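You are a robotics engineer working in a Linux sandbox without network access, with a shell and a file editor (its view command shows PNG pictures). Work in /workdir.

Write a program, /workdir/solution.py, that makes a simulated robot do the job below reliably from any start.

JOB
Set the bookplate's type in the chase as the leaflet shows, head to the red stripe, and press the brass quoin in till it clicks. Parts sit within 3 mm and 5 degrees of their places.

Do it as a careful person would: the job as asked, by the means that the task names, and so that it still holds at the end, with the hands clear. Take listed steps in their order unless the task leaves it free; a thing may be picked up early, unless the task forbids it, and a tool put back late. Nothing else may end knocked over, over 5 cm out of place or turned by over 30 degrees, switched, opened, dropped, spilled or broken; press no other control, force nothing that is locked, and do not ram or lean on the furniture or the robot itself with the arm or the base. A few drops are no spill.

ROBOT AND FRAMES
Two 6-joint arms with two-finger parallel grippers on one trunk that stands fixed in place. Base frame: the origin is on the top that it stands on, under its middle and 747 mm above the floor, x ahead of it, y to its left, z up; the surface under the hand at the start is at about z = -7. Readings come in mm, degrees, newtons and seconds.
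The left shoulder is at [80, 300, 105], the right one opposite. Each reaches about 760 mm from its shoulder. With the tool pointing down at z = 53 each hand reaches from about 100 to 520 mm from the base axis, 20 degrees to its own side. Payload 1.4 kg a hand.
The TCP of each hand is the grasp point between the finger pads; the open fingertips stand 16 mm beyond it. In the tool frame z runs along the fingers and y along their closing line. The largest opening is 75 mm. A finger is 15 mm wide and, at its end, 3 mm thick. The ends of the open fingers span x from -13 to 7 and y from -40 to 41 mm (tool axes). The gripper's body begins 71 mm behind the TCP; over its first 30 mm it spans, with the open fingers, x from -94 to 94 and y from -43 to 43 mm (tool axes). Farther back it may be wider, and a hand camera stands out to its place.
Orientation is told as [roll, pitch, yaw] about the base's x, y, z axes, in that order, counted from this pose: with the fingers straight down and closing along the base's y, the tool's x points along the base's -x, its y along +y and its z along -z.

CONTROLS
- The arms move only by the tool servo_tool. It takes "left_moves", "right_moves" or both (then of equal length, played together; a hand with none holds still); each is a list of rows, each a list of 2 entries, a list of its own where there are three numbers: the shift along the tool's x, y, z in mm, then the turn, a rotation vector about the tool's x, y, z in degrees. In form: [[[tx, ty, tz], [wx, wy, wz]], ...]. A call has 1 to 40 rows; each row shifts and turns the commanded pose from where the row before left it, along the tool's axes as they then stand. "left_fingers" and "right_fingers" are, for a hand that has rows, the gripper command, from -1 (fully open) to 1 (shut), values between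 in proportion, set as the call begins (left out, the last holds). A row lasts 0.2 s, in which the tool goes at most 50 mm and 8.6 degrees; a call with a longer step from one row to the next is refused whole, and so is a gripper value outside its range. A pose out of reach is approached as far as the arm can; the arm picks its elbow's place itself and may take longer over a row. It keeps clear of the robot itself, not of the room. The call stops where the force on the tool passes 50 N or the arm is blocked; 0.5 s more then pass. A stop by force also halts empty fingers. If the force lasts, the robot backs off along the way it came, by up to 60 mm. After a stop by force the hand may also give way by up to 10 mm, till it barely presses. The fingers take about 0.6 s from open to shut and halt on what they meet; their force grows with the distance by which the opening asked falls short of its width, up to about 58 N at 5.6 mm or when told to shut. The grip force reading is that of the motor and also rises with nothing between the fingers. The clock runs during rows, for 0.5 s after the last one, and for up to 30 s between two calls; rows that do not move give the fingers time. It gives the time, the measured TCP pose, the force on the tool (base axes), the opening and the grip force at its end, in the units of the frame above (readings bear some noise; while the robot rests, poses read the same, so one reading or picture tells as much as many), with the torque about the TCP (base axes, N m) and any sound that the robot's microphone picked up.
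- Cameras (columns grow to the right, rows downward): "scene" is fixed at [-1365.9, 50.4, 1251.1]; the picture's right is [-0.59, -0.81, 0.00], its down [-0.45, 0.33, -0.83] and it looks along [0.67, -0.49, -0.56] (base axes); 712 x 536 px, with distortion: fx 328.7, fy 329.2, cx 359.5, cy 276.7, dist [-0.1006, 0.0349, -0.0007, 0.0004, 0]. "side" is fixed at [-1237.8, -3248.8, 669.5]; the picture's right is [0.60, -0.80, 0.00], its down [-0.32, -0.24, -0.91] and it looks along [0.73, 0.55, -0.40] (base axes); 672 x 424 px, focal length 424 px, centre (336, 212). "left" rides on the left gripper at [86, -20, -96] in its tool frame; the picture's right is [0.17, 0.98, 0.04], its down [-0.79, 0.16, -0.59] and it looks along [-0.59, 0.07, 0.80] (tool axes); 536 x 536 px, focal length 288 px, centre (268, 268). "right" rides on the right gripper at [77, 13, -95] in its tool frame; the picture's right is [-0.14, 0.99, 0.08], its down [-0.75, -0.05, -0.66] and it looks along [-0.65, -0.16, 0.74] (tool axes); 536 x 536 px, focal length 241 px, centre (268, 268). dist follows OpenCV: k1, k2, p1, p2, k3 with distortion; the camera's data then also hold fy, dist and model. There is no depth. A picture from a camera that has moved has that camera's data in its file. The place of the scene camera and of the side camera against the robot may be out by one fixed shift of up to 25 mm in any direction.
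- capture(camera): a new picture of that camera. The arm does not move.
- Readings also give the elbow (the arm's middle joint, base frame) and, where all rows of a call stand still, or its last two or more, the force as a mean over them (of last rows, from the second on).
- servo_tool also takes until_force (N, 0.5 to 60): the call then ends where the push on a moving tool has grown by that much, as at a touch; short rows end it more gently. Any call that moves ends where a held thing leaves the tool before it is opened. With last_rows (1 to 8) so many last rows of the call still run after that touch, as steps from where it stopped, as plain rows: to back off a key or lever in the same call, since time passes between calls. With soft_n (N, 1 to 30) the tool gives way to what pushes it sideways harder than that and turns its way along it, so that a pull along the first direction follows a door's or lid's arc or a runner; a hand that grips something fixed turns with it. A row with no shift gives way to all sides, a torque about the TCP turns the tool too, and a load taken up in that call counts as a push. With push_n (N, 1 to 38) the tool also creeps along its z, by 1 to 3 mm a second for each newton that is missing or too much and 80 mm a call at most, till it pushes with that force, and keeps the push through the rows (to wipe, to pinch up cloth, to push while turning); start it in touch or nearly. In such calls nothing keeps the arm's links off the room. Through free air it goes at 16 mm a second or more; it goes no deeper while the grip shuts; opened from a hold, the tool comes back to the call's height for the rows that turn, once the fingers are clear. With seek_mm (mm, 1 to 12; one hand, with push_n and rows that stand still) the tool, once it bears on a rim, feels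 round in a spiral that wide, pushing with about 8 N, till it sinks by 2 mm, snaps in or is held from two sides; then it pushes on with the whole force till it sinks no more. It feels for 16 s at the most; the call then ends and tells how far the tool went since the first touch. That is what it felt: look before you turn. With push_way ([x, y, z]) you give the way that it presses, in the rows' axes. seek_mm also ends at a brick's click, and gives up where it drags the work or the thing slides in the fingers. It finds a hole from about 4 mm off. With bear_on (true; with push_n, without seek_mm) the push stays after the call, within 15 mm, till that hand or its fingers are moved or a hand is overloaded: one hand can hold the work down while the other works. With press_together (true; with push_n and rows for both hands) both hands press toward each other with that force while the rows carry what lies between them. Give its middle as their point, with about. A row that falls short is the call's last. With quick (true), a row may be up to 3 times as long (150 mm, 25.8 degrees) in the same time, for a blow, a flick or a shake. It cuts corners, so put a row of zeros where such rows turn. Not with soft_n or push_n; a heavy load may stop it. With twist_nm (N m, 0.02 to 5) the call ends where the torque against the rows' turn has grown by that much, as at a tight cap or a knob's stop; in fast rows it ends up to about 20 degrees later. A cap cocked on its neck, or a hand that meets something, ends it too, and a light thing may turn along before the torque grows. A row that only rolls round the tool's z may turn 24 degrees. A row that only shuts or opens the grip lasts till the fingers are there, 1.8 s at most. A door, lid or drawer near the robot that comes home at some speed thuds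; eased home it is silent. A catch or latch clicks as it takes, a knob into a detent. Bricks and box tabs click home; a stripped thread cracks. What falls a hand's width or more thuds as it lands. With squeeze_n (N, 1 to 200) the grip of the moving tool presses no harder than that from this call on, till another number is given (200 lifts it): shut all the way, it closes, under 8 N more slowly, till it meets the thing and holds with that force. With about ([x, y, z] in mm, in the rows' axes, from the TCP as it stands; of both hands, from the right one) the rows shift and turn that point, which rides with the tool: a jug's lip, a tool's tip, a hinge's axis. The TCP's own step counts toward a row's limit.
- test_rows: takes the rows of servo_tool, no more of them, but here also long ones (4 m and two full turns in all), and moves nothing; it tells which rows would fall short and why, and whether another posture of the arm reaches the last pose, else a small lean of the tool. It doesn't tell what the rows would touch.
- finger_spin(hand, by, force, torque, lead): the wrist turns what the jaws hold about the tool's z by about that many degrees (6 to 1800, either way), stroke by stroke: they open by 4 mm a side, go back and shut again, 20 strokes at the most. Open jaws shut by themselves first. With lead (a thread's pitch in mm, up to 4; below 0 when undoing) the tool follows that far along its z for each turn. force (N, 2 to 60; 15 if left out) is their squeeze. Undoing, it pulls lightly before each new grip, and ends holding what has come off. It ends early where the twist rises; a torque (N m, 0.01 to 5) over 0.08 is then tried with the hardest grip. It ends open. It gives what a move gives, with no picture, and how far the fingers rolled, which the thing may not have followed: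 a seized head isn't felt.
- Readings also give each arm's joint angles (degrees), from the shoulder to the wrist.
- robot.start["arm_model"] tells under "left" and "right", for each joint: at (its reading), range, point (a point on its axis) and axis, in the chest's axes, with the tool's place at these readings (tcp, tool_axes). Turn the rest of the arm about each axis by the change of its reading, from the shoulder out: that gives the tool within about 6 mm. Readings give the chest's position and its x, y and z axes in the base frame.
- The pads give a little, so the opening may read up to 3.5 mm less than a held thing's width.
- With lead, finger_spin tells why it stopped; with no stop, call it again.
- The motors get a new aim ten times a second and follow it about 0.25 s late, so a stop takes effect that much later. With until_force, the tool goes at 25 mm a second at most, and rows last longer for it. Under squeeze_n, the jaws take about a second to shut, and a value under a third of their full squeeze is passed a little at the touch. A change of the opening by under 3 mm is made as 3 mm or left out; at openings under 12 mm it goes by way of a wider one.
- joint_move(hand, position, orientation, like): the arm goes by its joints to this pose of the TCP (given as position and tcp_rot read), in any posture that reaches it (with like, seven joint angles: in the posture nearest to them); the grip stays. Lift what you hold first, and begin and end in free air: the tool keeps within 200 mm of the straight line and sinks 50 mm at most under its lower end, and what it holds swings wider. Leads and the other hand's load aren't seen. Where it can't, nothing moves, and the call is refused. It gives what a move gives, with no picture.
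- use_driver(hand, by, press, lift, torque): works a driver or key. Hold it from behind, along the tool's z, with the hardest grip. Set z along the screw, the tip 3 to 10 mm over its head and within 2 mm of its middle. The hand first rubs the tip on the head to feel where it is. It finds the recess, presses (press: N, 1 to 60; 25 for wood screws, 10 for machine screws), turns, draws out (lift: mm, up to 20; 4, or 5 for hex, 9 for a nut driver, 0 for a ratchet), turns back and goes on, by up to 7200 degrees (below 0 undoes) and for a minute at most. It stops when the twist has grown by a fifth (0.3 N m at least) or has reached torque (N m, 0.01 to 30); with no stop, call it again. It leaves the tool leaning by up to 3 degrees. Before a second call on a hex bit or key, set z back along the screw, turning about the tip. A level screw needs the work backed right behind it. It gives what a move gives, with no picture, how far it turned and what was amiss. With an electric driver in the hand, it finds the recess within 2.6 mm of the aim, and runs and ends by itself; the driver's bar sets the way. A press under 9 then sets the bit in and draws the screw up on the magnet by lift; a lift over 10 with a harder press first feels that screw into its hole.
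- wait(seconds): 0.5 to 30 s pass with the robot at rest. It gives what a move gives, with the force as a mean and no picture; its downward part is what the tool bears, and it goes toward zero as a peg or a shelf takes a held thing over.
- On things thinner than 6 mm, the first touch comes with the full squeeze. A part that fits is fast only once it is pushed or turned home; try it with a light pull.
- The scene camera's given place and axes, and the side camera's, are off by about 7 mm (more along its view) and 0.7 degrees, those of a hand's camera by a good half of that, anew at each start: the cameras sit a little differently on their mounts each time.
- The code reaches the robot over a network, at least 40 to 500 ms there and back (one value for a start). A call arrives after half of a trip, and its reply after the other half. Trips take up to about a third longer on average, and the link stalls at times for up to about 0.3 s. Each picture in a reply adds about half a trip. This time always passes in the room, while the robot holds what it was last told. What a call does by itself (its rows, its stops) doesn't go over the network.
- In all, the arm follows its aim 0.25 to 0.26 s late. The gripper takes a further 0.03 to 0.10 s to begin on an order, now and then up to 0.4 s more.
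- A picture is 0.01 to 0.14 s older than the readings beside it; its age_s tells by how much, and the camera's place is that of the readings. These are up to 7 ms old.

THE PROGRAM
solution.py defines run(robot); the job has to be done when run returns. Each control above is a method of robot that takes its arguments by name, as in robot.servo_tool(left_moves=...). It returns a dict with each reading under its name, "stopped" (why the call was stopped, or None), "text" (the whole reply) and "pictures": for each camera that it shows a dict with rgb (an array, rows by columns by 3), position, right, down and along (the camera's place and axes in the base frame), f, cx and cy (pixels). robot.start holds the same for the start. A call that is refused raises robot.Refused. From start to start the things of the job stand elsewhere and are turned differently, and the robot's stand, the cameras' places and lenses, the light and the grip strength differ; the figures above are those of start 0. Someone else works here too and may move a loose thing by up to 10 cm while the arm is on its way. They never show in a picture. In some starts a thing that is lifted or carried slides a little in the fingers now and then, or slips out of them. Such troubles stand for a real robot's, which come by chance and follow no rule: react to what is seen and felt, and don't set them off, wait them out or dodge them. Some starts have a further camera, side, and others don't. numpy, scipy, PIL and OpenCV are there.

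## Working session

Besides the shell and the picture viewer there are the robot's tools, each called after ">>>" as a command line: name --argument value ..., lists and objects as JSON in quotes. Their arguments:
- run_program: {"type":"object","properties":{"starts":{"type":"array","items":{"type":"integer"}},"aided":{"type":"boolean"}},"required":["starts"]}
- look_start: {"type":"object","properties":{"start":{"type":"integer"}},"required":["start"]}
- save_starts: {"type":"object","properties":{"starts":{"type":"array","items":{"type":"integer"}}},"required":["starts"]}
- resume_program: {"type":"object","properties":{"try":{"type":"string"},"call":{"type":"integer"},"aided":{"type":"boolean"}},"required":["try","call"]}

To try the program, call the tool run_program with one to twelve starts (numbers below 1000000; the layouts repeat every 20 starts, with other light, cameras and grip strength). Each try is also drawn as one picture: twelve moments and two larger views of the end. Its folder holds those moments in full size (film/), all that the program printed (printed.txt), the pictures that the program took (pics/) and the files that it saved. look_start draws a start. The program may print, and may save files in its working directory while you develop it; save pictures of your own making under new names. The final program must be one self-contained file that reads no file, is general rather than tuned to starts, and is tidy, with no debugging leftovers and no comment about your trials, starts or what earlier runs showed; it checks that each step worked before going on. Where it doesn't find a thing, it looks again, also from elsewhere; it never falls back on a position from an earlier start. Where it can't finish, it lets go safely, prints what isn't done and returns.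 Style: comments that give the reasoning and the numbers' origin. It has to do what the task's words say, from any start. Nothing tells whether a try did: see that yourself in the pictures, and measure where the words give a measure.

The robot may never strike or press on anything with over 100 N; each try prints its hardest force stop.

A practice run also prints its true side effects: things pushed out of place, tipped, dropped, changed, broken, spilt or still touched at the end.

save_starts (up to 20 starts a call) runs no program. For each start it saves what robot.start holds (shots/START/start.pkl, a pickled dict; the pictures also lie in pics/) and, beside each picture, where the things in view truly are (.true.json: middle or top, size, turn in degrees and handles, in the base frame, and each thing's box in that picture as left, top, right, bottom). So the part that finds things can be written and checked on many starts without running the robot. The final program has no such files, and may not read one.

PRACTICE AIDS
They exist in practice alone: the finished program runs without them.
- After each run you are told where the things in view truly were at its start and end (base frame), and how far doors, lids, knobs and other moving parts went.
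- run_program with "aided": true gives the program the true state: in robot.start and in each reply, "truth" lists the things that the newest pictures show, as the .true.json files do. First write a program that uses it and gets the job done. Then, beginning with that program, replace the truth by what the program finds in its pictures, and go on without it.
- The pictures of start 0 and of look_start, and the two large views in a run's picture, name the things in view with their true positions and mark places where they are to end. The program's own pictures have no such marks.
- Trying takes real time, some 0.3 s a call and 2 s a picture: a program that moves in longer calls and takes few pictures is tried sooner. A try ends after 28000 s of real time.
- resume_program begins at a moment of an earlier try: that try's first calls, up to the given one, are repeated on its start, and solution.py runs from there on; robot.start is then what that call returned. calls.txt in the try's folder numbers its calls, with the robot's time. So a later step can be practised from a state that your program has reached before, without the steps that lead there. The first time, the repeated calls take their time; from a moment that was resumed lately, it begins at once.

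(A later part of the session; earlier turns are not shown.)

View /workdir/pics/m.png

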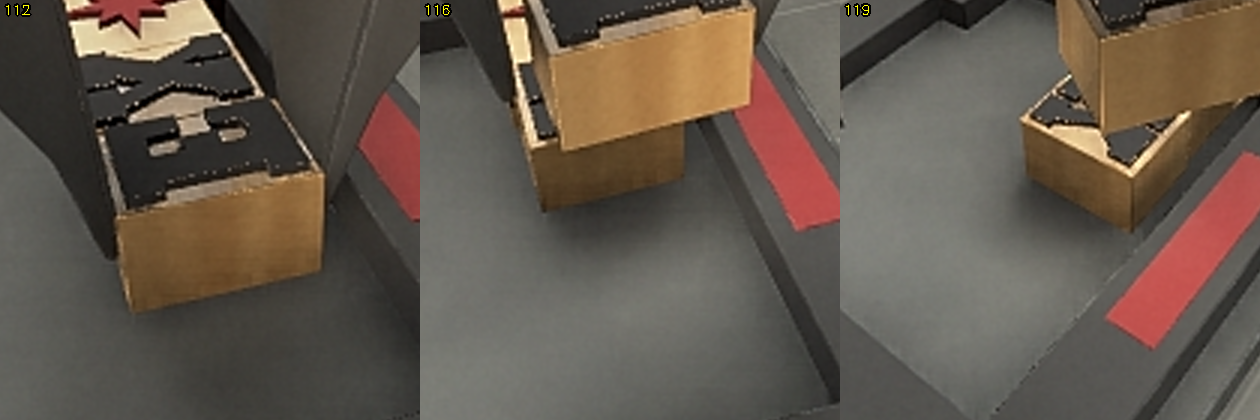

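```bash
cd /workdir && wc -l dev/src/* && grep -n "lag" dev/src/* && python3 dev/lint.py 1 | head -40; cat dev/build.py dev/ed.py
```

```text
   187 dev/src/10_geometry.py
   195 dev/src/20_view.py
   182 dev/src/30_edges.py
   145 dev/src/40_hand.py
   197 dev/src/50_arm.py
   185 dev/src/60_parts.py
   205 dev/src/70_find.py
   215 dev/src/75_stock.py
   162 dev/src/80_room.py
   290 dev/src/85_plan.py
   478 dev/src/90_job.py
  2441 total
dev/src/50_arm.py:44:    def lag(self):
dev/src/90_job.py:275:        say('  at', self.stock.offset(slot, self.stock.held.pose).round(1), 'lag', (self.arm.lag @ self.stock.chase.pose[:3, :3]).round(1))  #D
dev/src/90_job.py:391:        self.look(); say('  pushed', (self.arm.lag @ stock.chase.pose[:3, :3]).round(1), (inv(stock.chase.pose) @ self.arm.pose @ shift(*PAD))[:3, 3] - spot)  #D
unused slope in search_grid
unused middle in fit_edges
unused normal in fit_edges
unused others in search_edges
unused own in calibrate
unused middle in half_turns
unused point in lambda
unused match in best_way
unused views in find_level
unused floor in find_level
unused others in find_level
unused allowed in find_level
unused count in find_level
unused others in find_leaning
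unused y in __init__
unused line in __init__
unused but in screens
unused views in read
unused but in __init__
unused lean in grip_prices
unused most in next_step
unused level in route
unused arch in genexpr
unused robot in __init__
unused spot in look_round
unused planner in look_round
unused first in see_forme
unused planner in push_home
unused k in overlay
unused global time
unused global _PICS
unused global overlay
unused global _LAST
unused def overlay
args? eye 57
args? norm 85
args? eye 1543
unused attr spot
args? eye 725
args? eye 791
import glob,sys
s=''.join(open(f).read() for f in sorted(glob.glob('/workdir/dev/src/*.py'))).rstrip()+'\n'
if len(sys.argv)==1: s=''.join(l for l in s.splitlines(True) if not l.rstrip().endswith('#D'))
for f in sys.argv[1:]: s+='\n\n'+open('/workdir/dev/'+f).read()
open('/workdir/solution.py','w').write(s);compile(s,'s','exec');print(len(s.splitlines()),'lines')
import glob
def _f(key): return glob.glob(f'/workdir/dev/src/{key}*')[0]
def sub(key,old,new):
    p=_f(key);s=open(p).read();assert s.count(old)==1,(key,s.count(old),old[:60]);open(p,'w').write(s.replace(old,new))
def span(key,a,b,new):
    p=_f(key);s=open(p).read();assert s.count(a)==1,(key,s.count(a),a);i=s.index(a);j=s.index(b,i+1) if b else len(s);open(p,'w').write(s[:i]+new+s[j:])
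```

```bash
cd /workdir && cat dev/src/90_job*
```

```text
# ======================================================================================
# Looking about, taking parts and putting them down
# ======================================================================================

# Postures of the left arm (mirrored for the right) from which its camera sees its half of the
# mat. The hand stays high and near its own foot, where nothing tall stands.
SURVEY = np.array([[10, -20, 100, 85, 15, 85], [20, -20, 100, 85, -15, 85], [-10, -30, 115, 85, -30, 105],
                   [-30, 5, 87, 85, 0, 10], [-35, -10, 92, 85, 0, -80], [-20, -30, 112, 85, 30, -110],
                   [0, -25, 112, 85, 0, 0]])
ASIDE = np.array([6, 0, 0, -8, 0, 6])  # a tour that is made again looks from elsewhere


def hover_for(thing):
    """How far over its grip the hand is clear of a part; a strip on its end needs more than the others."""
    return max(HOVER, 0.75 * np.ptp(thing.corners[:, 2]))


class Hands:
    """Both arms, of which one works at a time while the other is parked."""

    def __init__(self, robot):
        self.arms = [Arm(robot, side) for side in SIDE]
        self.room = self.stock = None
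        self.in_hand = self.width = self.taken_from = None  # of the held part
        self.trying, self.shunned = np.eye(4), []  # the tool pose now being worked at, and those that went wrong
        self.asides = itertools.cycle([0, ASIDE, ASIDE * [-1, 1, 1, 2, 1, -1]])

    def tour(self):
        """Each arm's views from the survey postures."""
        surveys, postures = [], np.r_[SURVEY + next(self.asides), [PARKED]]
        for arm in self.arms:
            surveys.append([])
            for posture in arm.mirrored(postures):
                arm.travel([posture], FULL_OPENING)
                surveys[-1].append(arm.snap())
        return surveys

    def survey(self):
        """Calibrate both arms on the mat's ruling, and find everything."""
        for arm in self.arms:
            arm.travel([arm.mirrored(PARKED)], FULL_OPENING)
        surveys = [views + [arm.first_view] for arm, views in zip(self.arms, self.tour())]
        calibrate(self.arms, surveys)
        views = [view for views in surveys for view in views if view.on_grid]
        self.room = Room(views, self.arm.grid)
        self.stock = Stock(views, self.room.leaflet)
        for arm, views in zip(self.arms, surveys): [keep(self, view, arm) for view in views]  #D

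    def look(self):
        view = self.arm.look()
        self.room.take_in(view)
        if self.stock.held:
            self.see_held(view)
        keep(self, view, self.arm)  #D
        return view

    def see_held(self, view):
        """Follow the part in the fingers. Between them it can slide two ways and pivot."""
        held = self.stock.held
        pose, others = self.arm.pose @ self.in_hand, self.stock.screens(but=held)
        if not self.grips():
            raise Trouble(f"the {held.kind.name} has left the fingers")
        free = abs(self.in_hand[1, :3]) < 0.7
        stayed = fit_edges([view], held.shape, pose, [0.3] * 3 + [0.5] * 3 + [0], 2, others)
        guess = search_edges([view], held.shape, pose, np.r_[8 * free, 20 * ~free], others)
        slid = fit_edges([view], held.shape, guess, np.r_[0.3 + free, 0.5 + 2 * ~free, 0], 3, others)
        # One camera judges distance poorly, so a slip counts only if it also shows across the picture.
        points = held.shape.pieces[:, 0][view.shows(carry(pose, held.shape.pieces[:, 0]))]
        pixels = norm(view.project(carry(slid.pose, points)) - view.project(carry(pose, points)))
        if slid.score > stayed.score + 0.08 or stayed.score < 0.45: say('  slip', to_vector(inv(pose) @ slid.pose).round(1), stayed.score, slid.score, pixels.mean(), self.arm.opening)  #D
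        if slid.score > stayed.score + 0.12 and pixels.sum() > 2.5 * len(pixels):
            self.in_hand = inv(self.arm.pose) @ slid.pose
        held.pose = self.arm.pose @ self.in_hand

    def grips(self):
        return -4 < self.arm.opening - self.width < 5  # the pads give a little; a part held aslant seems wider

    def look_round(self, spot, sides=3):
        """Views of a spot from several sides, as far as the arms can get there."""
        tools = np.array([flat(*spot[:2], 15, yaw) @ TOOL_DOWN @ turn(1, tilt) @ shift(z=-far)
                          for yaw in range(0, 360, 20) for tilt in (-15, 0, 15, 30, 45) for far in (90, 130, 180)])
        views, planner = [], self.planner()
        prices = np.array([planner.price(arm, tools, FULL_OPENING) + tools[:, 2, 3] / 100 for arm in self.arms])
        eyes = np.array([(tools @ arm.mount)[:, :3, 3] for arm in self.arms])
        while len(views) < sides and prices.min() < 6:
            changed = prices + [[arm is not self.arm] for arm in self.arms]
            a, t = np.unravel_index(changed.argmin(), prices.shape)
            with contextlib.suppress(NoWay):
                self.go(self.arms[a], tools[t], FULL_OPENING)
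                views.append(self.look())
            prices += 5 * np.exp(-(norm(eyes[..., :2] - eyes[a, t, :2]) / 100) ** 2)
        return views

    def search(self):
        """Look for missing parts: over the whole bench from afar, then from near, place by place."""
        stock = self.stock
        self.park()
        views = []
        for arm, own in zip(self.arms, self.tour()):
            for view in own:
                arm.locate(view)
            views += own
        stock.update(views, np.r_[BENCH.mean(0), 0], norm(np.ptp(BENCH, axis=0)) / 2)
        for spot in [*stock.lumps, *level_grid(BENCH + [[110], [0]], 200, 0).reshape(-1, 3)]:
            if not stock.missing:
                return
            if views := self.look_round(spot, 2):
                stock.update(views, spot, 160)
        raise Trouble(f"the {stock.missing[0].name} cannot be found")

    # ---------------------------------------------------------------- moving

    def planner(self, but=None):
        self.room.settle(self.stock)
        return Planner(self.arms, self.room, self.stock, self.shunned, but)

    def travel(self, posture, opening=None):
        arm, held = self.arm, self.stock.held
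        load = carry(self.in_hand, held.kind.body.pieces[::3, 0]) if held else np.zeros((0, 3))
        arm.travel(self.planner().route(arm, posture, arm.opening if opening is None else opening, load), opening)

    def park(self):
        self.travel(self.arm.mirrored(PARKED))

    def go(self, arm, pose, opening=None, above=0.0):
        """Bring a hand to a pose, or to so far above it; the other arm makes way first."""
        if arm is not self.arm:
            self.park()
            self.arm = arm
        self.trying = pose
        self.travel(arm.model.posture(raised(pose, above)), opening)

    def steer(self, point, goal, **how):
        """Move a frame that rides with the tool to a goal. Up to a degree of lean is left as it is:
        so small a turn would be lost in the wrist's play, and the fingers would then miss."""
        lean = to_vector(self.arm.pose @ point @ inv(goal))[3:5]
        if norm(lean) < 1:
            goal = shift(*goal[:3, 3]) @ from_vector([0, 0, 0, *lean, 0]) @ shift(*-goal[:3, 3]) @ goal
        self.arm.move(goal @ inv(point), **how)

    def take(self, thing, hold, width):
        """From hovering over a part: look once more on the way down, grip it and lift it."""
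        arm, stock = self.arm, self.stock
        self.steer(inv(hold), raised(thing.pose, 24))
        fit = fit_lying([self.look()], thing.shape, thing.pose, stock.screens(but=thing), reach=6)
        if fit.score < 0.3:
            raise Trouble(f"the {thing.kind.name} is no longer under the hand")
        self.steer(inv(hold), fit.pose, step=6, exact=True)
        arm.fingers(0)
        self.width, self.taken_from = width, fit.pose
        if not self.grips():
            raise Trouble(f"the fingers did not close on the {thing.kind.name}")
        # The fingers have centred and squared the part; along them it lies where it did.
        self.look()
        slip = to_vector(inv(arm.pose) @ fit.pose @ hold)
        self.in_hand = from_vector(slip * [1, 0, 1, 0, 1, 0]) @ inv(hold)
        say('took', thing.kind.name, fit.score, slip.round(1), arm.opening - width)  #D
        stock.loose.remove(thing)
        stock.held = thing
        arm.move(raised(arm.pose, HOVER))
        axis = abs(self.in_hand[1, :3]).argmax()
        roll = np.degrees(np.arcsin(self.in_hand[2, axis] * np.sign(self.in_hand[1, axis])))
        if abs(roll) > 3:  # taken aslant, it may have righted itself between the fingers, or stuck
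            view, spread = arm.look(), [0.5] * 3 + [1] * 3 + [0]
            self.in_hand = max(about_pad(turn(0, np.linspace(0, -roll, 4))) @ self.in_hand,
                               key=lambda way: fit_edges([view], thing.shape, arm.pose @ way, spread, 2).score)
            say('  roll', roll, '->', np.degrees(np.arcsin(self.in_hand[2, axis] * np.sign(self.in_hand[1, axis]))))  #D

    def let_go(self, spare):
        """Open the fingers by so much beyond the part, and lift the hand off it."""
        hover, self.stock.held = hover_for(self.stock.held), None
        self.arm.fingers(self.width + spare, slack=14)
        self.arm.move(raised(self.arm.pose, 16), step=4)
        self.arm.move(raised(self.arm.pose, hover - 20))

    def put_down(self, poses, extra=0.0):
        """Set the held part on the mat, at the cheapest of these poses (each at an `extra` price),
        and leaning a little if the hand finds that easier."""
        arm, thing, poses, leans = self.arm, self.stock.held, np.array(poses), np.array([0, -7, 7, -15, 15])
        tools = poses @ inv(self.in_hand) @ about_pad(turn(1, leans))[:, None]
        tools[..., 2, 3] = -(tools[..., 2, :3] @ carry(self.in_hand, thing.shape.pieces[:, 0]).T).min(-1)
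        prices = self.planner().price(arm, raised(tools, 3), self.width + 10) + extra
        prices += abs(leans[:, None]) * lean_price(thing.kind, poses)
        best = cheapest(prices, f"put the {thing.kind.name} down")
        say('put', prices[best], best)  #D
        pose, tool = poses[best[1]], tools[best]
        self.go(arm, tool, above=HOVER)
        if self.stock.strangers(self.look(), pose[:3, 3], thing.kind.size[0] / 2 + 25):
            raise Trouble(f"something lies where the {thing.kind.name} was to go")
        arm.move(raised(tool, 6))
        arm.move(raised(tool, -1), step=3, slack=12)
        thing.pose = pose
        self.stock.loose.append(thing)
        self.let_go(10)

    def put_aside(self):
        """Lay the held part on a free spot nearby, upright if the grip allows."""
        kind = self.stock.held.kind
        stops = self.planner().stops(kind, kind.stands())
        self.put_down(stops, norm(stops[:, :3, 3] - self.arm.pose[:3, 3]) / 300 - 2 * stops[:, 2, 2])

    def shove(self, thing, hold, stop):
        self.arm.move(thing.pose @ hold, step=6, exact=True)
        self.stock.loose.remove(thing)
        self.arm.move(stop @ hold, step=5)
        self.arm.move(raised(stop @ hold, HOVER))
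        self.stock.update(self.look_round(stop[:3, 3], 2), stop[:3, 3], 120)

    def plan(self, things, goals, by_mat):
        """The next step for the first of these parts that has one."""
        for thing in things[:-1]:
            with contextlib.suppress(NoWay):
                return self.planner(but=thing).next_step(thing, goals, by_mat)
        return self.planner(but=things[-1]).next_step(things[-1], goals, by_mat)

    def bring_on(self, things, goals, by_mat=False):
        """Take one of these parts a step toward the goal poses. True if it is now held as it has to be set."""
        step = self.plan(things, goals, by_mat)
        if step.price > 2:  # perhaps only because little has been seen of the room there
            self.look_round(step.thing.middle, 2)
            step = self.plan(things, goals, by_mat)
        thing, before = step.thing, step.thing.pose
        self.go(step.arm, before @ step.hold, step.opening, above=hover_for(thing))
        view = self.look()
        self.stock.see_loose(view, thing)
        if not self.stock.see_head([view], thing):
            self.stock.see_head(self.look_round(thing.middle), thing)
            thing.lead += 0.1  # more looks would tell no more
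            return False
        if self.stock.strangers(view, thing.middle, 100) or max(apart(before, thing.pose)) > 6:
            return False  # things lie otherwise than the plan had them
        if not step.opening:
            self.shove(thing, step.hold, step.stop)
            return False
        self.take(thing, step.hold, step.width)
        if step.stop is not None:
            self.put_down([step.stop])
        return step.stop is None

    def back_off(self):
        """After a trouble: get the hand into free air, and empty."""
        arm, stock = self.arm, self.stock
        if stock.held and not self.grips():
            stock.held = None
        low = HOVER + 12 - carry(arm.pose, PAD)[2]
        if low > 10 and not stock.held:
            arm.fingers(arm.opening + 6, slack=30)
        arm.lift(max(low, 12))
        if stock.held:
            self.put_aside()


# ======================================================================================
# Setting the forme
# ======================================================================================

DIPS = {"reglet": (4, 0), "bar": (4, 10), "quoin": (6, 0)}  # the tilt and roll with which the long parts enter


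class Job(Hands):
    PATIENCE = 14  # troubles that are put up with

    def near_place(self, slot, x, y, z, tilt=0.0, roll=0.0):
        """A part's pose at an offset from its place. `tilt` lowers its left end, `roll` its foot side."""
        return self.stock.chase.pose @ shift(*slot.place + [x, y, z]) @ turn(1, -tilt) @ turn(0, roll)

    def guide(self, slot, *offset, step=3.0, slack=14.0, exact=False):
        """Bring the held part to an offset from its place."""
        self.steer(self.in_hand, self.near_place(slot, *offset), step=step, slack=slack, exact=exact)

    def check(self, slot):
        """Look where the held part is, as an offset from its place."""
        self.stock.see_chase(self.look())
        say('  at', self.stock.offset(slot, self.stock.held.pose).round(1), 'lag', (self.arm.lag @ self.stock.chase.pose[:3, :3]).round(1))  #D
        return self.stock.offset(slot, self.stock.held.pose)

    def line_up(self, slot, x, y, z, tilt=0.0, roll=0.0, within=3.0):
        for _ in range(3):
            self.guide(slot, x, y, z, tilt, roll, step=6, exact=within < 2)
            if norm((self.check(slot)[:3] - [x, y, z]) * [1, 1, 0.5]) < within:
                return

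    def set_block(self, slot, x, y, top, wall):
        """Down beside its neighbour and then against it. A line's last block has no room for that on
        the floor, so it meets its neighbour above the wall and slides down along it."""
        level = wall + 4 if slot.closes_line else 3
        self.line_up(slot, x, y, top)
        self.guide(slot, x, y, level, step=5)
        self.guide(slot, -3.5, y, level)
        self.guide(slot, -2.5, y, -3)

    def dip_in(self, slot, y, wall):
        """A long part has a millimetre to spare at each end, less than the arm can be sure of. So it dips
        its left end in, feels the left wall with it, and comes down level along that."""
        tilt, roll = DIPS[slot.kind.name]
        level = wall + slot.kind.size[1] / 2 * np.sin(np.radians(roll))
        self.guide(slot, 3, y, level + 0.5, tilt, roll)
        self.guide(slot, -3.5, y, level + 0.5, tilt, roll)
        self.guide(slot, -3, y, level - 4, 0, roll)
        self.check(slot)  #D

    def set_strip(self, slot, y, top, wall):
        """Above the walls a strip first sweeps the line before it to the head. Then it backs off, since
        a finger needs 3 to 5 mm there. The bar has only 5.5 mm to the shoulders: it enters leaning
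        back, which keeps the finger off the type, and then slides down along them."""
        self.line_up(slot, 0, y, top)
        self.guide(slot, 0, y, wall + 4, step=5)
        self.guide(slot, 0, 3, wall + 4, step=2)
        for other in self.stock.filled:
            other.thing.pose = self.stock.chase.pose @ shift(*other.place)
        tilt, roll = DIPS[slot.kind.name]
        y = -3.2 if roll else -7
        self.guide(slot, 0, y, wall + 4)
        self.line_up(slot, 3, y, wall + 9, tilt, roll, within=1.8)
        self.dip_in(slot, y, wall)
        self.guide(slot, -2, -7.5, wall - 3, 0, roll)
        self.guide(slot, -1, -7.5, wall - 5)
        self.guide(slot, -1, -7, -3)

    def set_quoin(self, slot, top, wall):
        """Its tapered foot finds the way between bar and wall. It is then pressed harder and harder,
        by aiming deeper and deeper, till it is heard; the last depth makes about 40 N."""
        y = (self.stock.offset(self.stock.slots[-2])[1] - 1.5) / 2  # the middle of the pocket, which is 1.5 mm wider
        self.arm.heard = ""
        self.line_up(slot, 3, y, top, *DIPS["quoin"], within=1.2)
        self.dip_in(slot, y, wall)
        self.guide(slot, -1, y, 2)
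        for depth in (5, 10, 15, 20, 24):
            z = self.check(slot)[2]
            if z > wall - 3 and depth > 10:
                break
            self.guide(slot, -0.5, y, z - depth, step=2, slack=32)
            say('  press', depth, self.arm.robot.last[self.arm.side + '_ft_force'], 'snap' in self.arm.heard)  #D
            if "snap" in self.arm.heard or "click" in self.arm.heard:
                return self.guide(slot, -0.5, y, -2)
        raise Trouble("the quoin did not click")

    def set_in(self, slot):
        stock, kind = self.stock, slot.kind
        wall, top = stock.chase.rim - stock.chase.floor, stock.chase.type_top - stock.chase.floor + 5
        beside = [other for other in stock.filled if other.line == slot.line]
        ahead = [other for other in stock.filled if other.line == slot.line - 1]
        # It comes down 4 mm from its neighbour, and 8 mm from the line before, where a finger needs room.
        x = 4 + (stock.extent(beside)[1][0] - slot.place[0] + kind.size[0] / 2 if beside else -1)
        y = -8 + (stock.extent(ahead)[0][1] - slot.place[1] - kind.size[1] / 2 if ahead else 0)
        self.go(self.arm, stock.chase.pose @ shift(*slot.place + [x, y, 0]) @ inv(self.in_hand), above=top + 12)
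        self.check(slot)
        if kind.ink:
            self.set_block(slot, x, y, top, wall)
        elif kind.name == "quoin":
            self.set_quoin(slot, top, wall)
        else:
            self.set_strip(slot, y + 3, top, wall)
        x, y, z, _, _, yaw = self.check(slot)
        if z > wall / 2:
            raise Trouble(f"the {kind.name} did not go down")
        slot.thing = stock.held
        slot.thing.pose = stock.chase.pose @ flat(*slot.place + [x, y, 0], yaw)
        self.let_go(3.5 if kind.name == "bar" else 5.5)
        self.see_forme(slot)

    def see_forme(self, slot):
        """Look at the slot's line, and at the one before if that may have been pushed."""
        first = slot.line - (not slot.kind.ink)
        if astray := self.stock.see_set([self.look()], [other for other in self.stock.filled if other.line >= first]):
            raise Trouble(f"the {astray[0].kind.name} does not stand as it was set")

    def push_home(self, slot):
        """Push a strip toward the head with the shut fingers. They lean back so that their ends
        touch first, low down, where the push cannot tip it over."""
        stock = self.stock
        slot.pushes += 1
        x, y = stock.offset(slot)[:2]
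        spot = slot.place + [x, -slot.kind.size[1] / 2 - 2.8, min(9, 0.6 * slot.kind.size[1])]
        turns, planner = pushing_turns([13, 7, 0]), self.planner()
        tools = stock.chase.pose @ shift(*spot + [0, y - 4, 0]) @ turns
        prices = np.array([planner.price(arm, tools, 0, in_chase=True) + 0.5 * (arm is not self.arm) for arm in self.arms])
        a, t = cheapest(prices - 15 * turns[:, 1, 2], f"push the {slot.kind.name} home")
        say('push', slot.kind.name, self.arms[a].side, t, prices.min())  #D

        def tips_to(y, z, step=12.0):
            self.steer(shift(*PAD), stock.chase.pose @ shift(*spot + [0, y, z]) @ turns[t] @ shift(*PAD), step=step)

        self.go(self.arms[a], tools[t], 0, above=40)
        stock.see_chase(self.look())
        tips_to(y - 4, 22)
        stock.see_chase(self.look())
        tips_to(y - 4, 0, step=5)
        tips_to(3, 0, step=2)
        self.look(); say('  pushed', (self.arm.lag @ stock.chase.pose[:3, :3]).round(1), (inv(stock.chase.pose) @ self.arm.pose @ shift(*PAD))[:3, 3] - spot)  #D
        slot.thing.pose = stock.chase.pose @ shift(*slot.place + [x, 0, 0])
        tips_to(-4, 0, step=4)
        tips_to(-4, 42)
        self.arm.fingers(50)
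        self.see_forme(slot)

    def advance(self):
        """Do the next thing that the state of the forme calls for. False once nothing is left."""
        stock = self.stock
        empty = [slot for slot in stock.slots if not slot.thing]
        if not empty:
            return False
        index = stock.slots.index(empty[0])
        slot, before = empty[0], stock.slots[index - 1]
        for later in stock.slots[index:]:
            if later.thing:  # set after a part that has since gone astray, so it has to come out again
                stock.loose.append(later.thing)
                later.thing = None
        in_the_way = [thing for thing in stock.loose if stock.chase.covers(thing.middle)]
        goals = [self.near_place(slot, 0, 0, 0), self.near_place(slot, 3, -5, 0, *DIPS.get(slot.kind.name, ()))]
        if stock.missing:
            self.search()
        elif in_the_way:
            self.bring_on(sorted(in_the_way, key=lambda thing: -thing.middle[2]), goals, by_mat=True)
        elif before.kind.name in ("reglet", "bar") and stock.offset(before)[1] < -1.2 - 0.4 * before.pushes:
            self.push_home(before)  # a gap that outlasts the pushing is more likely an error of sight
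        else:
            things = [thing for thing in stock.loose if thing.kind is slot.kind]
            if self.bring_on(sorted(things, key=lambda thing: -thing.score), goals):
                self.set_in(slot)
        return True

    def recover(self, trouble):
        spot = getattr(trouble, "spot", None)
        spot = (carry(self.arm.pose, PAD) if spot is None else spot) * [1, 1, 0]
        self.shunned.append(self.trying)
        self.back_off()
        self.stock.update(self.look_round(spot), spot, 160)

    def inspect(self):
        """Measure the locked forme from two sides, and tell what is not within 3 mm and 5 degrees of its place."""
        stock = self.stock
        astray = stock.see_set(self.look_round(stock.chase.pose[:3, 3], 2), stock.slots)
        for slot in stock.slots:
            offset = stock.offset(slot)
            if slot in astray or norm(offset[:3]) > 3 or norm(offset[3:]) > 5:
                print(f"Not done: the {slot.kind.name} in line {slot.line + 1} does not seem to be at its place.")

    def work(self):
        troubles, upset, steps = 0, None, collections.Counter()
        while True:
            try:
                if not self.stock:
                    self.survey()
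                elif upset:
                    self.recover(upset)
                elif not self.advance():
                    self.inspect()
                    return self.park()
                upset = None
                steps[len(self.stock.filled)] += 1
                if steps[len(self.stock.filled)] % 10 == 0:  # no part needs so many
                    raise Trouble("the work makes no headway")
            except MISHAPS as trouble:
                say('Trouble', repr(trouble), [f.name for f in traceback.extract_tb(trouble.__traceback__)][1:])  #D
                troubles, upset = troubles + 1, trouble
                if troubles > 7: raise  #D
                if troubles > self.PATIENCE:
                    raise

    def give_up(self, trouble):
        """Empty the hand and draw it back, as far as that can still be done, and tell what is left."""
        left = [slot.kind.name for slot in self.stock.slots if not slot.thing] if self.stock else sum(FORME, [])
        print(f"Not done, because {trouble}. Still to be set: {', '.join(left) or 'nothing'}.")
        if self.stock:
            for action in (self.back_off, lambda: self.stock.held and self.put_down([self.taken_from]), self.park):
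                with contextlib.suppress(*MISHAPS):
                    action()


def run(robot):
    robot = Spy(robot)  #D
    job = Job(robot)
    try:
        job.work()
    except MISHAPS as trouble:
        job.give_up(trouble)
```

```bash
cd /workdir && cat dev/src/50_arm.py; sed -n 1,70p dev/src/10_geometry.py
```

```text
# ======================================================================================
# Moving an arm and looking through its camera
# ======================================================================================

GRID_SUPPORT = 150  # pixels of line, each way, that make a view's place certain
SWING_PLAY = 0.165  # degrees by which the arm trails its first motor, either way; no weight takes up that play
PARKED = np.array([20.0, -25, 112, 85, 0, 0])  # the left arm drawn in and aside, its hand high over its own foot


class Arm:
    """One arm. `aim` and `read` are poses as the robot reckons them; `pose` is the true one."""

    def __init__(self, robot, side):
        self.robot, self.side = robot, side
        self.model = ArmModel(side)
        self.fix = np.eye(4)  # what the last picture showed beyond the model
        self.heard, self.swing = "", 0.0
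        self.take(robot.start)
        self.aim = self.read
        self.first_view = self.as_view(robot.start["pictures"][side])
        self.mount = inv(self.read) @ self.first_view.told_pose
        self.tint, self.grid = np.zeros(2), np.eye(4)

    def take(self, reply):
        roll, pitch, yaw = reply[self.side + "_tcp_rot"]
        self.read = flat(*reply[self.side + "_position"], yaw) @ turn(1, pitch) @ turn(0, roll) @ TOOL_DOWN
        self.joints = inverse(self.side, self.read)  # finer than the joint readings' tenth of a degree
        self.joints[0] = self.trail(self.joints[0])
        self.opening = reply[self.side + "_opening"]

    def mirrored(self, postures):
        """Postures given for the left arm, as this arm takes them."""
        return postures * SIDE[self.side] ** np.array([1, 0, 0, 0, 1, 1])

    def trail(self, motor):
        self.swing = np.clip(self.swing, motor - SWING_PLAY, motor + SWING_PLAY)
        return self.swing

    @property
    def pose(self):
        return self.model.pose(self.joints) @ self.fix

    @property
    def lag(self):
        """From the hand to its aim, in the world's axes. The arm is soft, so this is what it
        presses with: about 2 N a mm. It is much steadier than the force reading."""
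        return self.aim[:3, 3] - self.read[:3, 3]

    def follow(self, aims, opening=None, slack=8.0, **options):
        """Run through the aims, a row each. The hand may end `slack` mm from the last one."""
        if opening is not None:
            options[self.side + "_fingers"] = float(np.clip(1 - 2 * opening / FULL_OPENING, -1, 1))
        for first in range(0, len(aims), 40):
            steps = [to_vector(inv(a) @ b) for a, b in itertools.pairwise([self.aim, *aims[first:first + 40]])]
            options[self.side + "_moves"] = np.reshape(steps, (-1, 2, 3)).tolist()
            try:
                reply = self.robot.servo_tool(**options)
            except self.robot.Refused as refusal:
                raise Trouble(f"a move was refused: {refusal}")
            for aim in aims[first:first + 40][:-2]:
                self.trail(inverse(self.side, aim)[0])
            self.take(reply)
            self.heard += reply["text"].lower()
            self.aim = aims[first:first + 40][-1]
            mm, degrees = apart(self.aim, self.read)
            if reply["stopped"] or mm > slack or degrees > slack / 3:
                say('short', mm, degrees, inverse(self.side, self.aim), self.joints, [l for l in reply['text'].splitlines() if not l.startswith(('left', 'right', 'chest', 'time'))])  #D
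                self.aim = self.read  # after a move that fell short the robot goes on from where it is
                raise Trouble(f"the {self.side} arm fell short: {reply['stopped']}")

    def fingers(self, opening, slack=8.0):
        self.follow([self.aim] * 4, opening, slack)

    def travel(self, postures, opening=None):
        """Go through postures, straight in the joints."""
        fine = np.concatenate([np.linspace(a, b, 2 + int(norm(b - a)))
                               for a, b in itertools.pairwise([inverse(self.side, self.aim), *postures])])
        aims = [self.aim]
        for pose in forward(self.side, fine):
            if max(np.divide(apart(aims[-1], pose), (26, 6))) > 1:  # with a fine step more, within a row's limit
                aims.append(pose)
        self.fix = np.eye(4)
        self.follow(aims[1:] + [pose, pose], opening)
        # The robot never tells its own aim. In free air the hand scatters round it, so this closes in on it.
        self.aim = self.aim @ from_vector(0.3 * to_vector(inv(self.aim) @ self.read))

    def reading_for(self, pose):
        joints = self.model.posture(pose @ inv(self.fix))
        if joint_room(joints) < 0:
            raise Trouble(f"a pose is out of the {self.side} arm's reach")
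        joints[0] += np.clip(5 * (joints[0] - self.swing), -SWING_PLAY, SWING_PLAY)
        return forward(self.side, joints)

    def move(self, pose, step=12.0, slack=8.0, exact=False):
        """Go straight to a true pose, `step` mm a row. The joints stick; to be `exact`, the aim is
        then moved on by most of what is missing, till the hand is within 0.7 mm."""
        goal = self.reading_for(pose)
        self.follow(between(self.aim, goal, step, step / 2.5) + [goal], slack=slack)
        for _ in range(4 if exact else 0):
            missing = goal[:3, 3] - self.read[:3, 3]
            if norm(missing) < 0.9:
                break
            self.follow([shift(*0.4 * missing) @ self.aim], slack=slack)

    def lift(self, height):
        """Straight up as far as the joints allow, whatever state the arm is in."""
        joints = np.clip(inverse(self.side, shift(z=height) @ self.read), *JOINT_RANGE.T)
        self.follow(between(self.aim, forward(self.side, joints), 6, 3), slack=40)
        self.aim = self.read

    def as_view(self, picture):
        view = View(picture)
        view.joints, view.opening = self.joints, self.opening
        return view

    def snap(self):
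        return self.as_view(self.robot.capture(camera=self.side)["pictures"][self.side])

    def prepare(self, view):
        view.pose, view.tint = self.model.pose(view.joints) @ self.mount, self.tint
        view.open_sight = sight_past_hand(view, self.mount, view.opening)

    def locate(self, view):
        """Place a view on the grid, if it shows enough of it and that fits the readings."""
        self.prepare(view)
        expected = inv(self.grid) @ view.pose
        pose, support = refine_on_grid(view, expected, trust=(3, 0.7))
        if support < 4 * GRID_SUPPORT and (start := search_grid(view, expected)) is not None:
            pose, support = max((pose, support), refine_on_grid(view, start, trust=(10, 2)), key=lambda r: r[1])
        mm, degrees = apart(pose, expected)
        if support > GRID_SUPPORT and mm < 22 and degrees < 4:
            view.pose, view.on_grid = self.grid @ pose, True

    def look(self):
        """A new picture, which also tells where the hand truly is."""
        view = self.snap()
        self.locate(view)
        if view.on_grid:
            hand = view.pose @ inv(self.mount)
            if norm(np.array(self.model.joints) - self.joints).min() > 6:
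                self.model.learn([self.joints], [hand])
            self.fix = inv(self.model.pose(self.joints)) @ hand
        view.pose = self.pose @ self.mount
        return view


def sharpness(view, points):
    """A weight for how well a view resolves level points: about 1 from 300 mm straight above."""
    return (view.eye[2] * 300**2 / norm(points - view.eye) ** 3) ** 2


def from_above(views, points, values):
    """Mean of the views' `values` at the points, weighted by how well each view shows them."""
    total = weights = 0.0
    for view in views:
        weight = view.shows(points) * sharpness(view, points)
        total, weights = total + weight * sample(values(view), view.project(points)), weights + weight
    return total / (weights + 1e-4)


def warmth(view):
    """How much more orange than the mat each pixel is, 0 to 1: wood and brass stand out."""
    return np.clip((hue(view.rgb) - np.float32(view.tint)).sum(2), 0, 1)


def calibrate(arms, surveys):
    """From each arm's survey views: its camera's seat and tint, the grid's pose, the arm's model."""
    grids, groups = [], []
    for arm, views in zip(arms, surveys):
        arm.model, arm.mount = ArmModel(arm.side), find_mount(views, arm.mount)
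        arm.tint = np.median(np.concatenate([view.piece_hues[view.pieces[:, 0, 1] < view.centre[1]] for view in views
                                             if view.pose[1, 2] * SIDE[arm.side] < 0.3]), axis=0)
        for view in views:
            arm.prepare(view)
        grid, agreeing = count_cells(arm.model, views, arm.mount)
        grids.append(grid)
        groups.append(agreeing)
    # The arms can disagree by half a cell, so what both see between them decides on the cell.
    x, y = np.mgrid[50:550:4, -300:300:4]
    spots = carry(inv(grids[0]), np.dstack([x, y, 0 * x + 12]))
    first = from_above(groups[0], spots, warmth)
    nearest = np.round((carry(inv(grids[0]), [300, 0, 0]) - carry(inv(grids[1]), [300, 0, 0]))[:2] / GRID_PITCH)

    def likeness(offset):
        pair = first, from_above(groups[1], spots - np.r_[offset, 0], warmth)
        return np.multiply(*(image - cv2.GaussianBlur(image, (0, 0), 6) for image in pair)).sum()

    offset = max(((nearest + cells) * GRID_PITCH for cells in itertools.product((-1, 0, 1), repeat=2)), key=likeness)
    grid = shift(z=GRID_HEIGHT) @ grids[0] @ from_vector(to_vector(inv(grids[0]) @ grids[1] @ shift(*-offset)) / 2)
    for arm, views, agreeing, own in zip(arms, surveys, groups, (grid, grid @ shift(*offset))):
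        arm.grid = grid
        arm.model.learn([view.joints for view in agreeing],
                        [own @ view.pose @ inv(arm.mount) for view in agreeing], rounds=40)
        for view in views:
            arm.locate(view)


"""Set the bookplate's type in the chase as the leaflet shows it, and lock it with the quoin.

The parts fit to a millimetre, while the arms' readings are some millimetres and degrees out. So:
- The ruling of the cutting mat tells each hand camera where it truly is; that calibrates the arms.
- The chase and the parts are found by fitting wire models to edges, and letters are read by their outlines.
- A planner chooses arm and grip. Where no one grip leads into the chase, the part goes by way of the mat.
- The last millimetres are felt: the soft arm presses each part against a wall or its neighbour.
- Each step is checked in a picture. After a trouble the hand backs off, looks round, and goes on from what it sees.
"""

import collections
import contextlib
import copy
import functools
import itertools

import cv2
import numpy as np
from scipy import fft, ndimage
from scipy.optimize import least_squares
from scipy.spatial.transform import Rotation


class Trouble(Exception):
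    """A step did not work. Whoever catches this looks again (at the spot, or else under the hand) and tries anew."""

    def __init__(self, message, spot=None):
        super().__init__(message)
        self.spot = spot


class NoWay(Trouble):
    """A step could not be planned, so nothing has moved."""


# A picture with too little in it can also leave a fit without a solution; a new look mends that too.
MISHAPS = (Trouble, ValueError, IndexError, ArithmeticError, cv2.error)


# ======================================================================================
# Poses: 4 x 4 matrices, mm and degrees. "World" is the base frame with z = 0 on the mat.
# ======================================================================================

def turn(axis, degrees):
    """Turn about x (0), y (1) or z (2); an array of angles gives an array of poses."""
    angle = np.radians(degrees)
    pose = np.zeros(np.shape(angle) + (4, 4))
    i, j = (axis + 1) % 3, (axis + 2) % 3
    pose[..., 3, 3] = pose[..., axis, axis] = 1
    pose[..., i, i] = pose[..., j, j] = np.cos(angle)
    pose[..., j, i] = np.sin(angle)
    pose[..., i, j] = -pose[..., j, i]
    return pose


def shift(x=0.0, y=0.0, z=0.0):
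    pose = np.eye(4)
    pose[:3, 3] = x, y, z
    return pose


def flat(x, y, z, yaw):
    return shift(x, y, z) @ turn(2, yaw)


def raised(pose, height):
    return shift(z=height) @ pose


def from_vector(vector):
```

```bash
cd /workdir && cat dev/o.sh dev/s.sh; for s in 142 143 144 146 147 161; do echo == $s; bash dev/o.sh $s | grep -B7 -A3 "press" | tail -45; done
```

```text
#!/bin/bash
# o.sh start [pattern]
d=$(ls -d /workdir/runs/*_start$1 | tail -1)
grep -E "${2:-.}" $d/out.txt | sed 's/  */ /g; s/\[ /[/g; s/ \]/]/g; s/-0\. /0 /g; s/\([0-9]\)\. /\1 /g' | cut -c1-220
#!/bin/bash
for s in "$@"; do echo "== $s click $(/workdir/dev/o.sh $s 'press.*True' | wc -l)"; /workdir/dev/o.sh $s 'Trouble|shove|leant' | sed "s/Trouble Trouble//; s/'//g; s/; the commanded pose is now the measured one//" | cut -c1-190; done
== 142
574 1083 plan quoin left 0.7 take 0.23 goal 0 0 16.0
576 1085 see quoin True [0 0.2 0 0 0 -0.1] 0.55
585 1095 took quoin 0.58 [-0.5 -0.2 -0.9 -0.4 -1 0.1] -0.55
588 1101 at [6.2 -8.5 38.9 -0.4 -0.4 -0.7] lag [-1.5 -0.5 -0.3]
590 1103 at [2.6 -1.5 28.4 -0.3 -5.4 0.] lag [-0.1 0 -0.3]
594 1109 at [-1.1 -1.1 5.2 0 -0.7 -0.4] lag [-1.5 0.4 2.]
596 1111 at [-0.6 -0.8 1.9 0.1 -0.9 0.] lag [-0.2 -0.3 0.4]
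597 1113 press 5 [2.9, -3.9, 9.3] False
598 1113 at [-0.8 -0.9 1 0.2 -0.7 0.] lag [-0.4 -0.5 -3.3]
599 1115 press 10 [-1.5, 0.6, 15.9] False
600 1115 at [-0.8 -0.8 0.7 0.4 -0.2 0.] lag [-0.7 -0.7 -8.4]
601 1117 press 15 [-1.3, 1.8, 25.6] True
603 1119 at [-0.5 -0.7 -0.2 0.3 0.3 -0.2] lag [0.3 -0.5 -2.8]
607 1125 forme bar -0.9 -0.6 0 (0.8) quoin -0.5 -1.3 1 (0.6)
612 1140 forme star -0.7 -0.3 0 (0.7) X -0.5 -0.3 0 (0.7) E -0.5 -0.3 0 (0.7) star -0.5 -0.2 0 (0.8) reglet -0.4 0.2 0 (0.7) S -0.7 -0.5 -0 (0.7) I -0.6 -0.4 -0 (0.6) R -0.6 -0.5 -0 (0.6) B -0.6 -0.4 0 (0.6) I -0.3 -0.3 
== 143
495 817 see quoin True [0.3 -0.2 0 0 0 0.2] 0.59
502 825 took quoin 0.65 [-0.2 0 -0.8 -0.1 0.3 0.2] -0.4
505 831 at [3.6 -8.8 36.9 0.3 -0.6 0.] lag [-0.1 -0.1 0.5]
509 834 at [1.6 -0.8 27.5 0.2 -5.4 -0.1] lag [1.3 0.7 2.]
514 837 at [3.1 -1.1 29.6 0.1 -5 0.1] lag [1.5 0.9 1.6]
518 843 at [-1.1 -1.2 7.2 0.1 -0.4 -0.] lag [-0.5 0.7 1.7]
520 845 at [-0.4 -1.2 1.7 0.1 -0.7 0.1] lag [0 0.7 1.3]
521 846 press 5 [-0.6, 1.1, 8.8] True
523 847 slip [2.4 -0.2 4.2 -0.1 1.8 -0.3] 0.48 0.67 1.43 7.8
523 847 at [-0.4 -1.4 -0.7 0.2 -0.7 0.1] lag [-0.4 0.8 -0.9]
527 852 forme bar 0.8 -1.1 -0 (0.7) quoin 0.0 -1.9 0 (0.5)
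== 144
467 785 plan quoin right 0.2 take 0.08 goal 0 0 16.0
469 788 see quoin True [0 -0.1 0 0 0 0.1] 0.67
475 794 took quoin 0.77 [-0.3 -0.1 0.3 -0.1 0.3 0.3] -0.33
478 799 at [3.2 -9.3 40.5 0.3 -0.2 -0.2] lag [-0.6 0.2 -0.1]
482 803 at [2.9 -1.1 29.1 -0.4 -5.6 -0.1] lag [0.9 -0.3 -0.4]
486 808 at [-1 -0.4 8.7 -0.4 -0.8 -0.2] lag [-1.2 -0.1 0.1]
488 810 at [-0.2 -1.3 2.9 -0.5 -0.9 -0.1] lag [-1.1 -0.3 -0.6]
489 812 press 5 [2.7, 3.3, 2.8] True
491 813 at [-0.1 -1.5 -0.1 0 -0.1 0.] lag [-0.4 0.6 -1.9]
495 819 forme bar -0.4 -0.5 -0 (0.9) quoin 0.1 -1.5 0 (0.6)
499 827 forme star -0.6 -0.3 0 (0.8) X -0.4 -0.3 0 (0.7) E -0.3 -0.4 -0 (0.7) star 0.0 -0.2 -0 (0.8) reglet -0.6 -0.5 0 (0.8) S -0.7 -0.6 0 (0.7) I -0.7 -0.6 -0 (0.6) R -0.6 -0.5 -0 (0.7) B -0.6 -0.5 -0 (0.6) I -0.6 -0.6
== 146
465 758 plan quoin right 0.2 take 0.09 goal 0 0 16.0
467 763 see quoin True [0.5 -4.9 0 0 0 -0.1] 0.56
474 769 took quoin 0.64 [0.2 0.6 -0.6 0.6 0 -0.] -0.7
477 774 at [3.3 -7.8 38.3 0.4 -0.5 -0.2] lag [0.1 -0.8 0.1]
481 777 at [3.1 -0.5 26.4 -0.2 -6 0.3] lag [0.6 -0.7 1.2]
485 783 at [-0.5 -1.3 6.2 0 -0.6 -0.2] lag [-1.7 -0.2 1.1]
487 784 at [-0.2 -1.2 1.7 0 -0.6 0.2] lag [-1.2 0 0.3]
488 786 press 5 [0.9, 0.0, 11.3] False
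489 786 at [-0.3 -1.3 1.1 0.3 -0.9 0.2] lag [0.2 0.1 -3.3]
490 788 press 10 [5.3, 0.6, 22.5] True
492 789 at [0.5 -1.1 0.1 0.3 -0.7 0.3] lag [-0.5 0.4 -2.3]
496 794 forme bar -0.3 -0.9 0 (0.8) quoin -0.2 -1.2 -1 (0.5)
500 802 forme star -0.9 -0.2 0 (0.8) X -0.9 -0.2 0 (0.6) E -0.9 -0.2 -0 (0.7) star -0.7 -0.1 0 (0.8) reglet -0.4 0.2 0 (0.9) S -0.7 -0.4 1 (0.7) I -0.9 -0.3 -1 (0.6) R -0.6 -0.3 -0 (0.6) B -0.6 -0.3 0 (0.6) I -0.7 -0.4 0
== 147
470 769 took quoin 0.74 [-0.6 0.3 -0.5 0.2 -0.1 0.1] -0.53
473 774 at [3.3 -8.7 39.5 -0.4 -0.4 0.1] lag [-0.6 -0.3 -0.2]
477 777 at [1.1 -1.1 27.8 -0.1 -5.2 0.2] lag [1.6 -0.9 1.2]
483 782 at [3 0.2 28.2 0.1 -5.1 0.1] lag [1 -1.8 1.2]
487 787 at [-0.9 -1.4 7 -0.5 -0.9 0.2] lag [-1.1 1 1.5]
489 789 slip [0.5 0.2 3.4 -0.6 2.9 -0.1] 0.56 0.68 2.13 7.2
489 789 at [-0.6 -1.5 1.3 -0.2 -0.1 -0.] lag [-0.3 0.5 0.8]
490 790 press 5 [-1.9, -1.9, 8.6] True
492 792 slip [2.1 0.2 4.5 -0.2 1.7 0.4] 0.62 0.76 2.35 7.2
492 792 at [-0.3 -1.6 0.3 -0.2 0 -0.2] lag [-0.4 0.7 -1.6]
496 797 forme bar -0.4 -0.4 0 (0.8) quoin 0.0 -1.2 1 (0.7)
== 161
515 878 at [3 -7.9 34.1 0.6 0.5 0.3] lag [-0.2 -0.4 0.4]
518 881 slip [2.4 -0.1 -6.6 0.1 -1.8 0.3] 0.38 0.61 4.81 6.5
518 881 at [5.3 0.4 20.4 0.1 -7.6 0.4] lag [1 0.2 0.2]
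520 883 at [2.8 -2.4 27.4 0 -6 -0.3] lag [0.3 -0.1 -0.8]
522 884 at [3.2 -0.6 27.1 0.1 -6 0.1] lag [-0.2 0.4 -0.3]
526 890 at [-3.8 -1.4 8.3 -0.2 -0.3 -0.4] lag [0.6 0.6 -0.6]
528 892 at [-1.6 -1.3 5.7 -0.3 -0.2 -0.1] lag [0.8 0.5 -3.2]
529 893 press 5 [-0.4, -0.8, 8.6] False
530 893 at [-0.5 -1.3 4.2 -0.2 -0.3 0.] lag [0.3 0.4 -3.6]
531 895 press 10 [-0.4, -2.7, 16.0] False
532 895 slip [-5.7 0 3 -0.1 10 -0.1] 0.49 0.68 4.15 6.5
532 895 at [-4 -1.2 4.1 -0.3 9.1 -0.] lag [-1.8 0.4 -6.7]
533 899 press 15 [-2.6, 3.9, 26.8] False
534 899 slip [-5.7 -0.3 3.6 -0.1 9.5 -0.3] 0.52 0.72 4.99 6.5
534 899 at [-3.9 -1.5 5.9 -0.1 8.2 -0.3] lag [0.2 1.4 -8.8]
535 902 short 24.03 0.31 [-77.84 1.03 128.19 25.09 -4.79 -11.91] [-78.09 -0.78 124.21 30.62 -4.57 -11.71] ['head pan, tilt: [18.9, 65.4]', 'stops so far: 1, the hardest at 54 N', 'stopped in row 12 (left hand): the force
--
564 959 at [2 1 26.2 0.1 -5.7 0.2] lag [-0.1 0.6 0.5]
568 962 at [3.7 -2.3 27.1 0.2 -5.8 -0.2] lag [-0.6 0.3 -0.5]
571 964 at [2.9 -1.6 26.4 0.2 -5.6 -0.] lag [-0.3 1.1 0.5]
575 970 slip [6.2 0 4.1 -0.2 -19.8 -0.4] 0.61 0.72 6.25 6.5
575 970 at [-0.8 -0.9 5.6 0.4 -0.6 0.] lag [-1.6 -0.3 1.1]
577 972 slip [6.2 0 4.2 0.1 -19.9 -0.5] 0.62 0.72 6.23 6.5
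577 972 at [0 -0.7 2.9 0.2 -0.7 0.1] lag [-0.9 -0.2 -0.4]
578 974 press 5 [1.3, -6.9, 7.9] False
579 974 at [-0.5 -0.8 0.7 0.2 -0.6 0.1] lag [-0.5 -0.2 -2.3]
580 976 press 10 [0.1, -6.3, 20.0] False
581 976 at [-0.6 -0.9 0.5 0.1 -0.9 0.] lag [0.3 0.4 -8.2]
582 978 press 15 [0.6, -8.2, 26.5] True
584 979 at [0.1 -1 -0.7 0.2 -0.3 -0.] lag [-0.1 0 -3.1]
588 985 forme bar -1.1 -0.7 0 (0.8) quoin -0.1 -1.5 0 (0.7)
592 992 forme star -0.5 -0.1 0 (0.8) X -0.3 -0.1 0 (0.7) E -0.2 -0.1 0 (0.7) star 0.0 -0.1 -0 (0.8) reglet -0.0 0.5 0 (0.9) S -0.5 -0.3 -0 (0.7) I -0.5 -0.4 -0 (0.6) R -0.4 -0.4 -0 (0.7) B -0.3 -0.4 -0 (0.6) I -0.2 -0.4 
```

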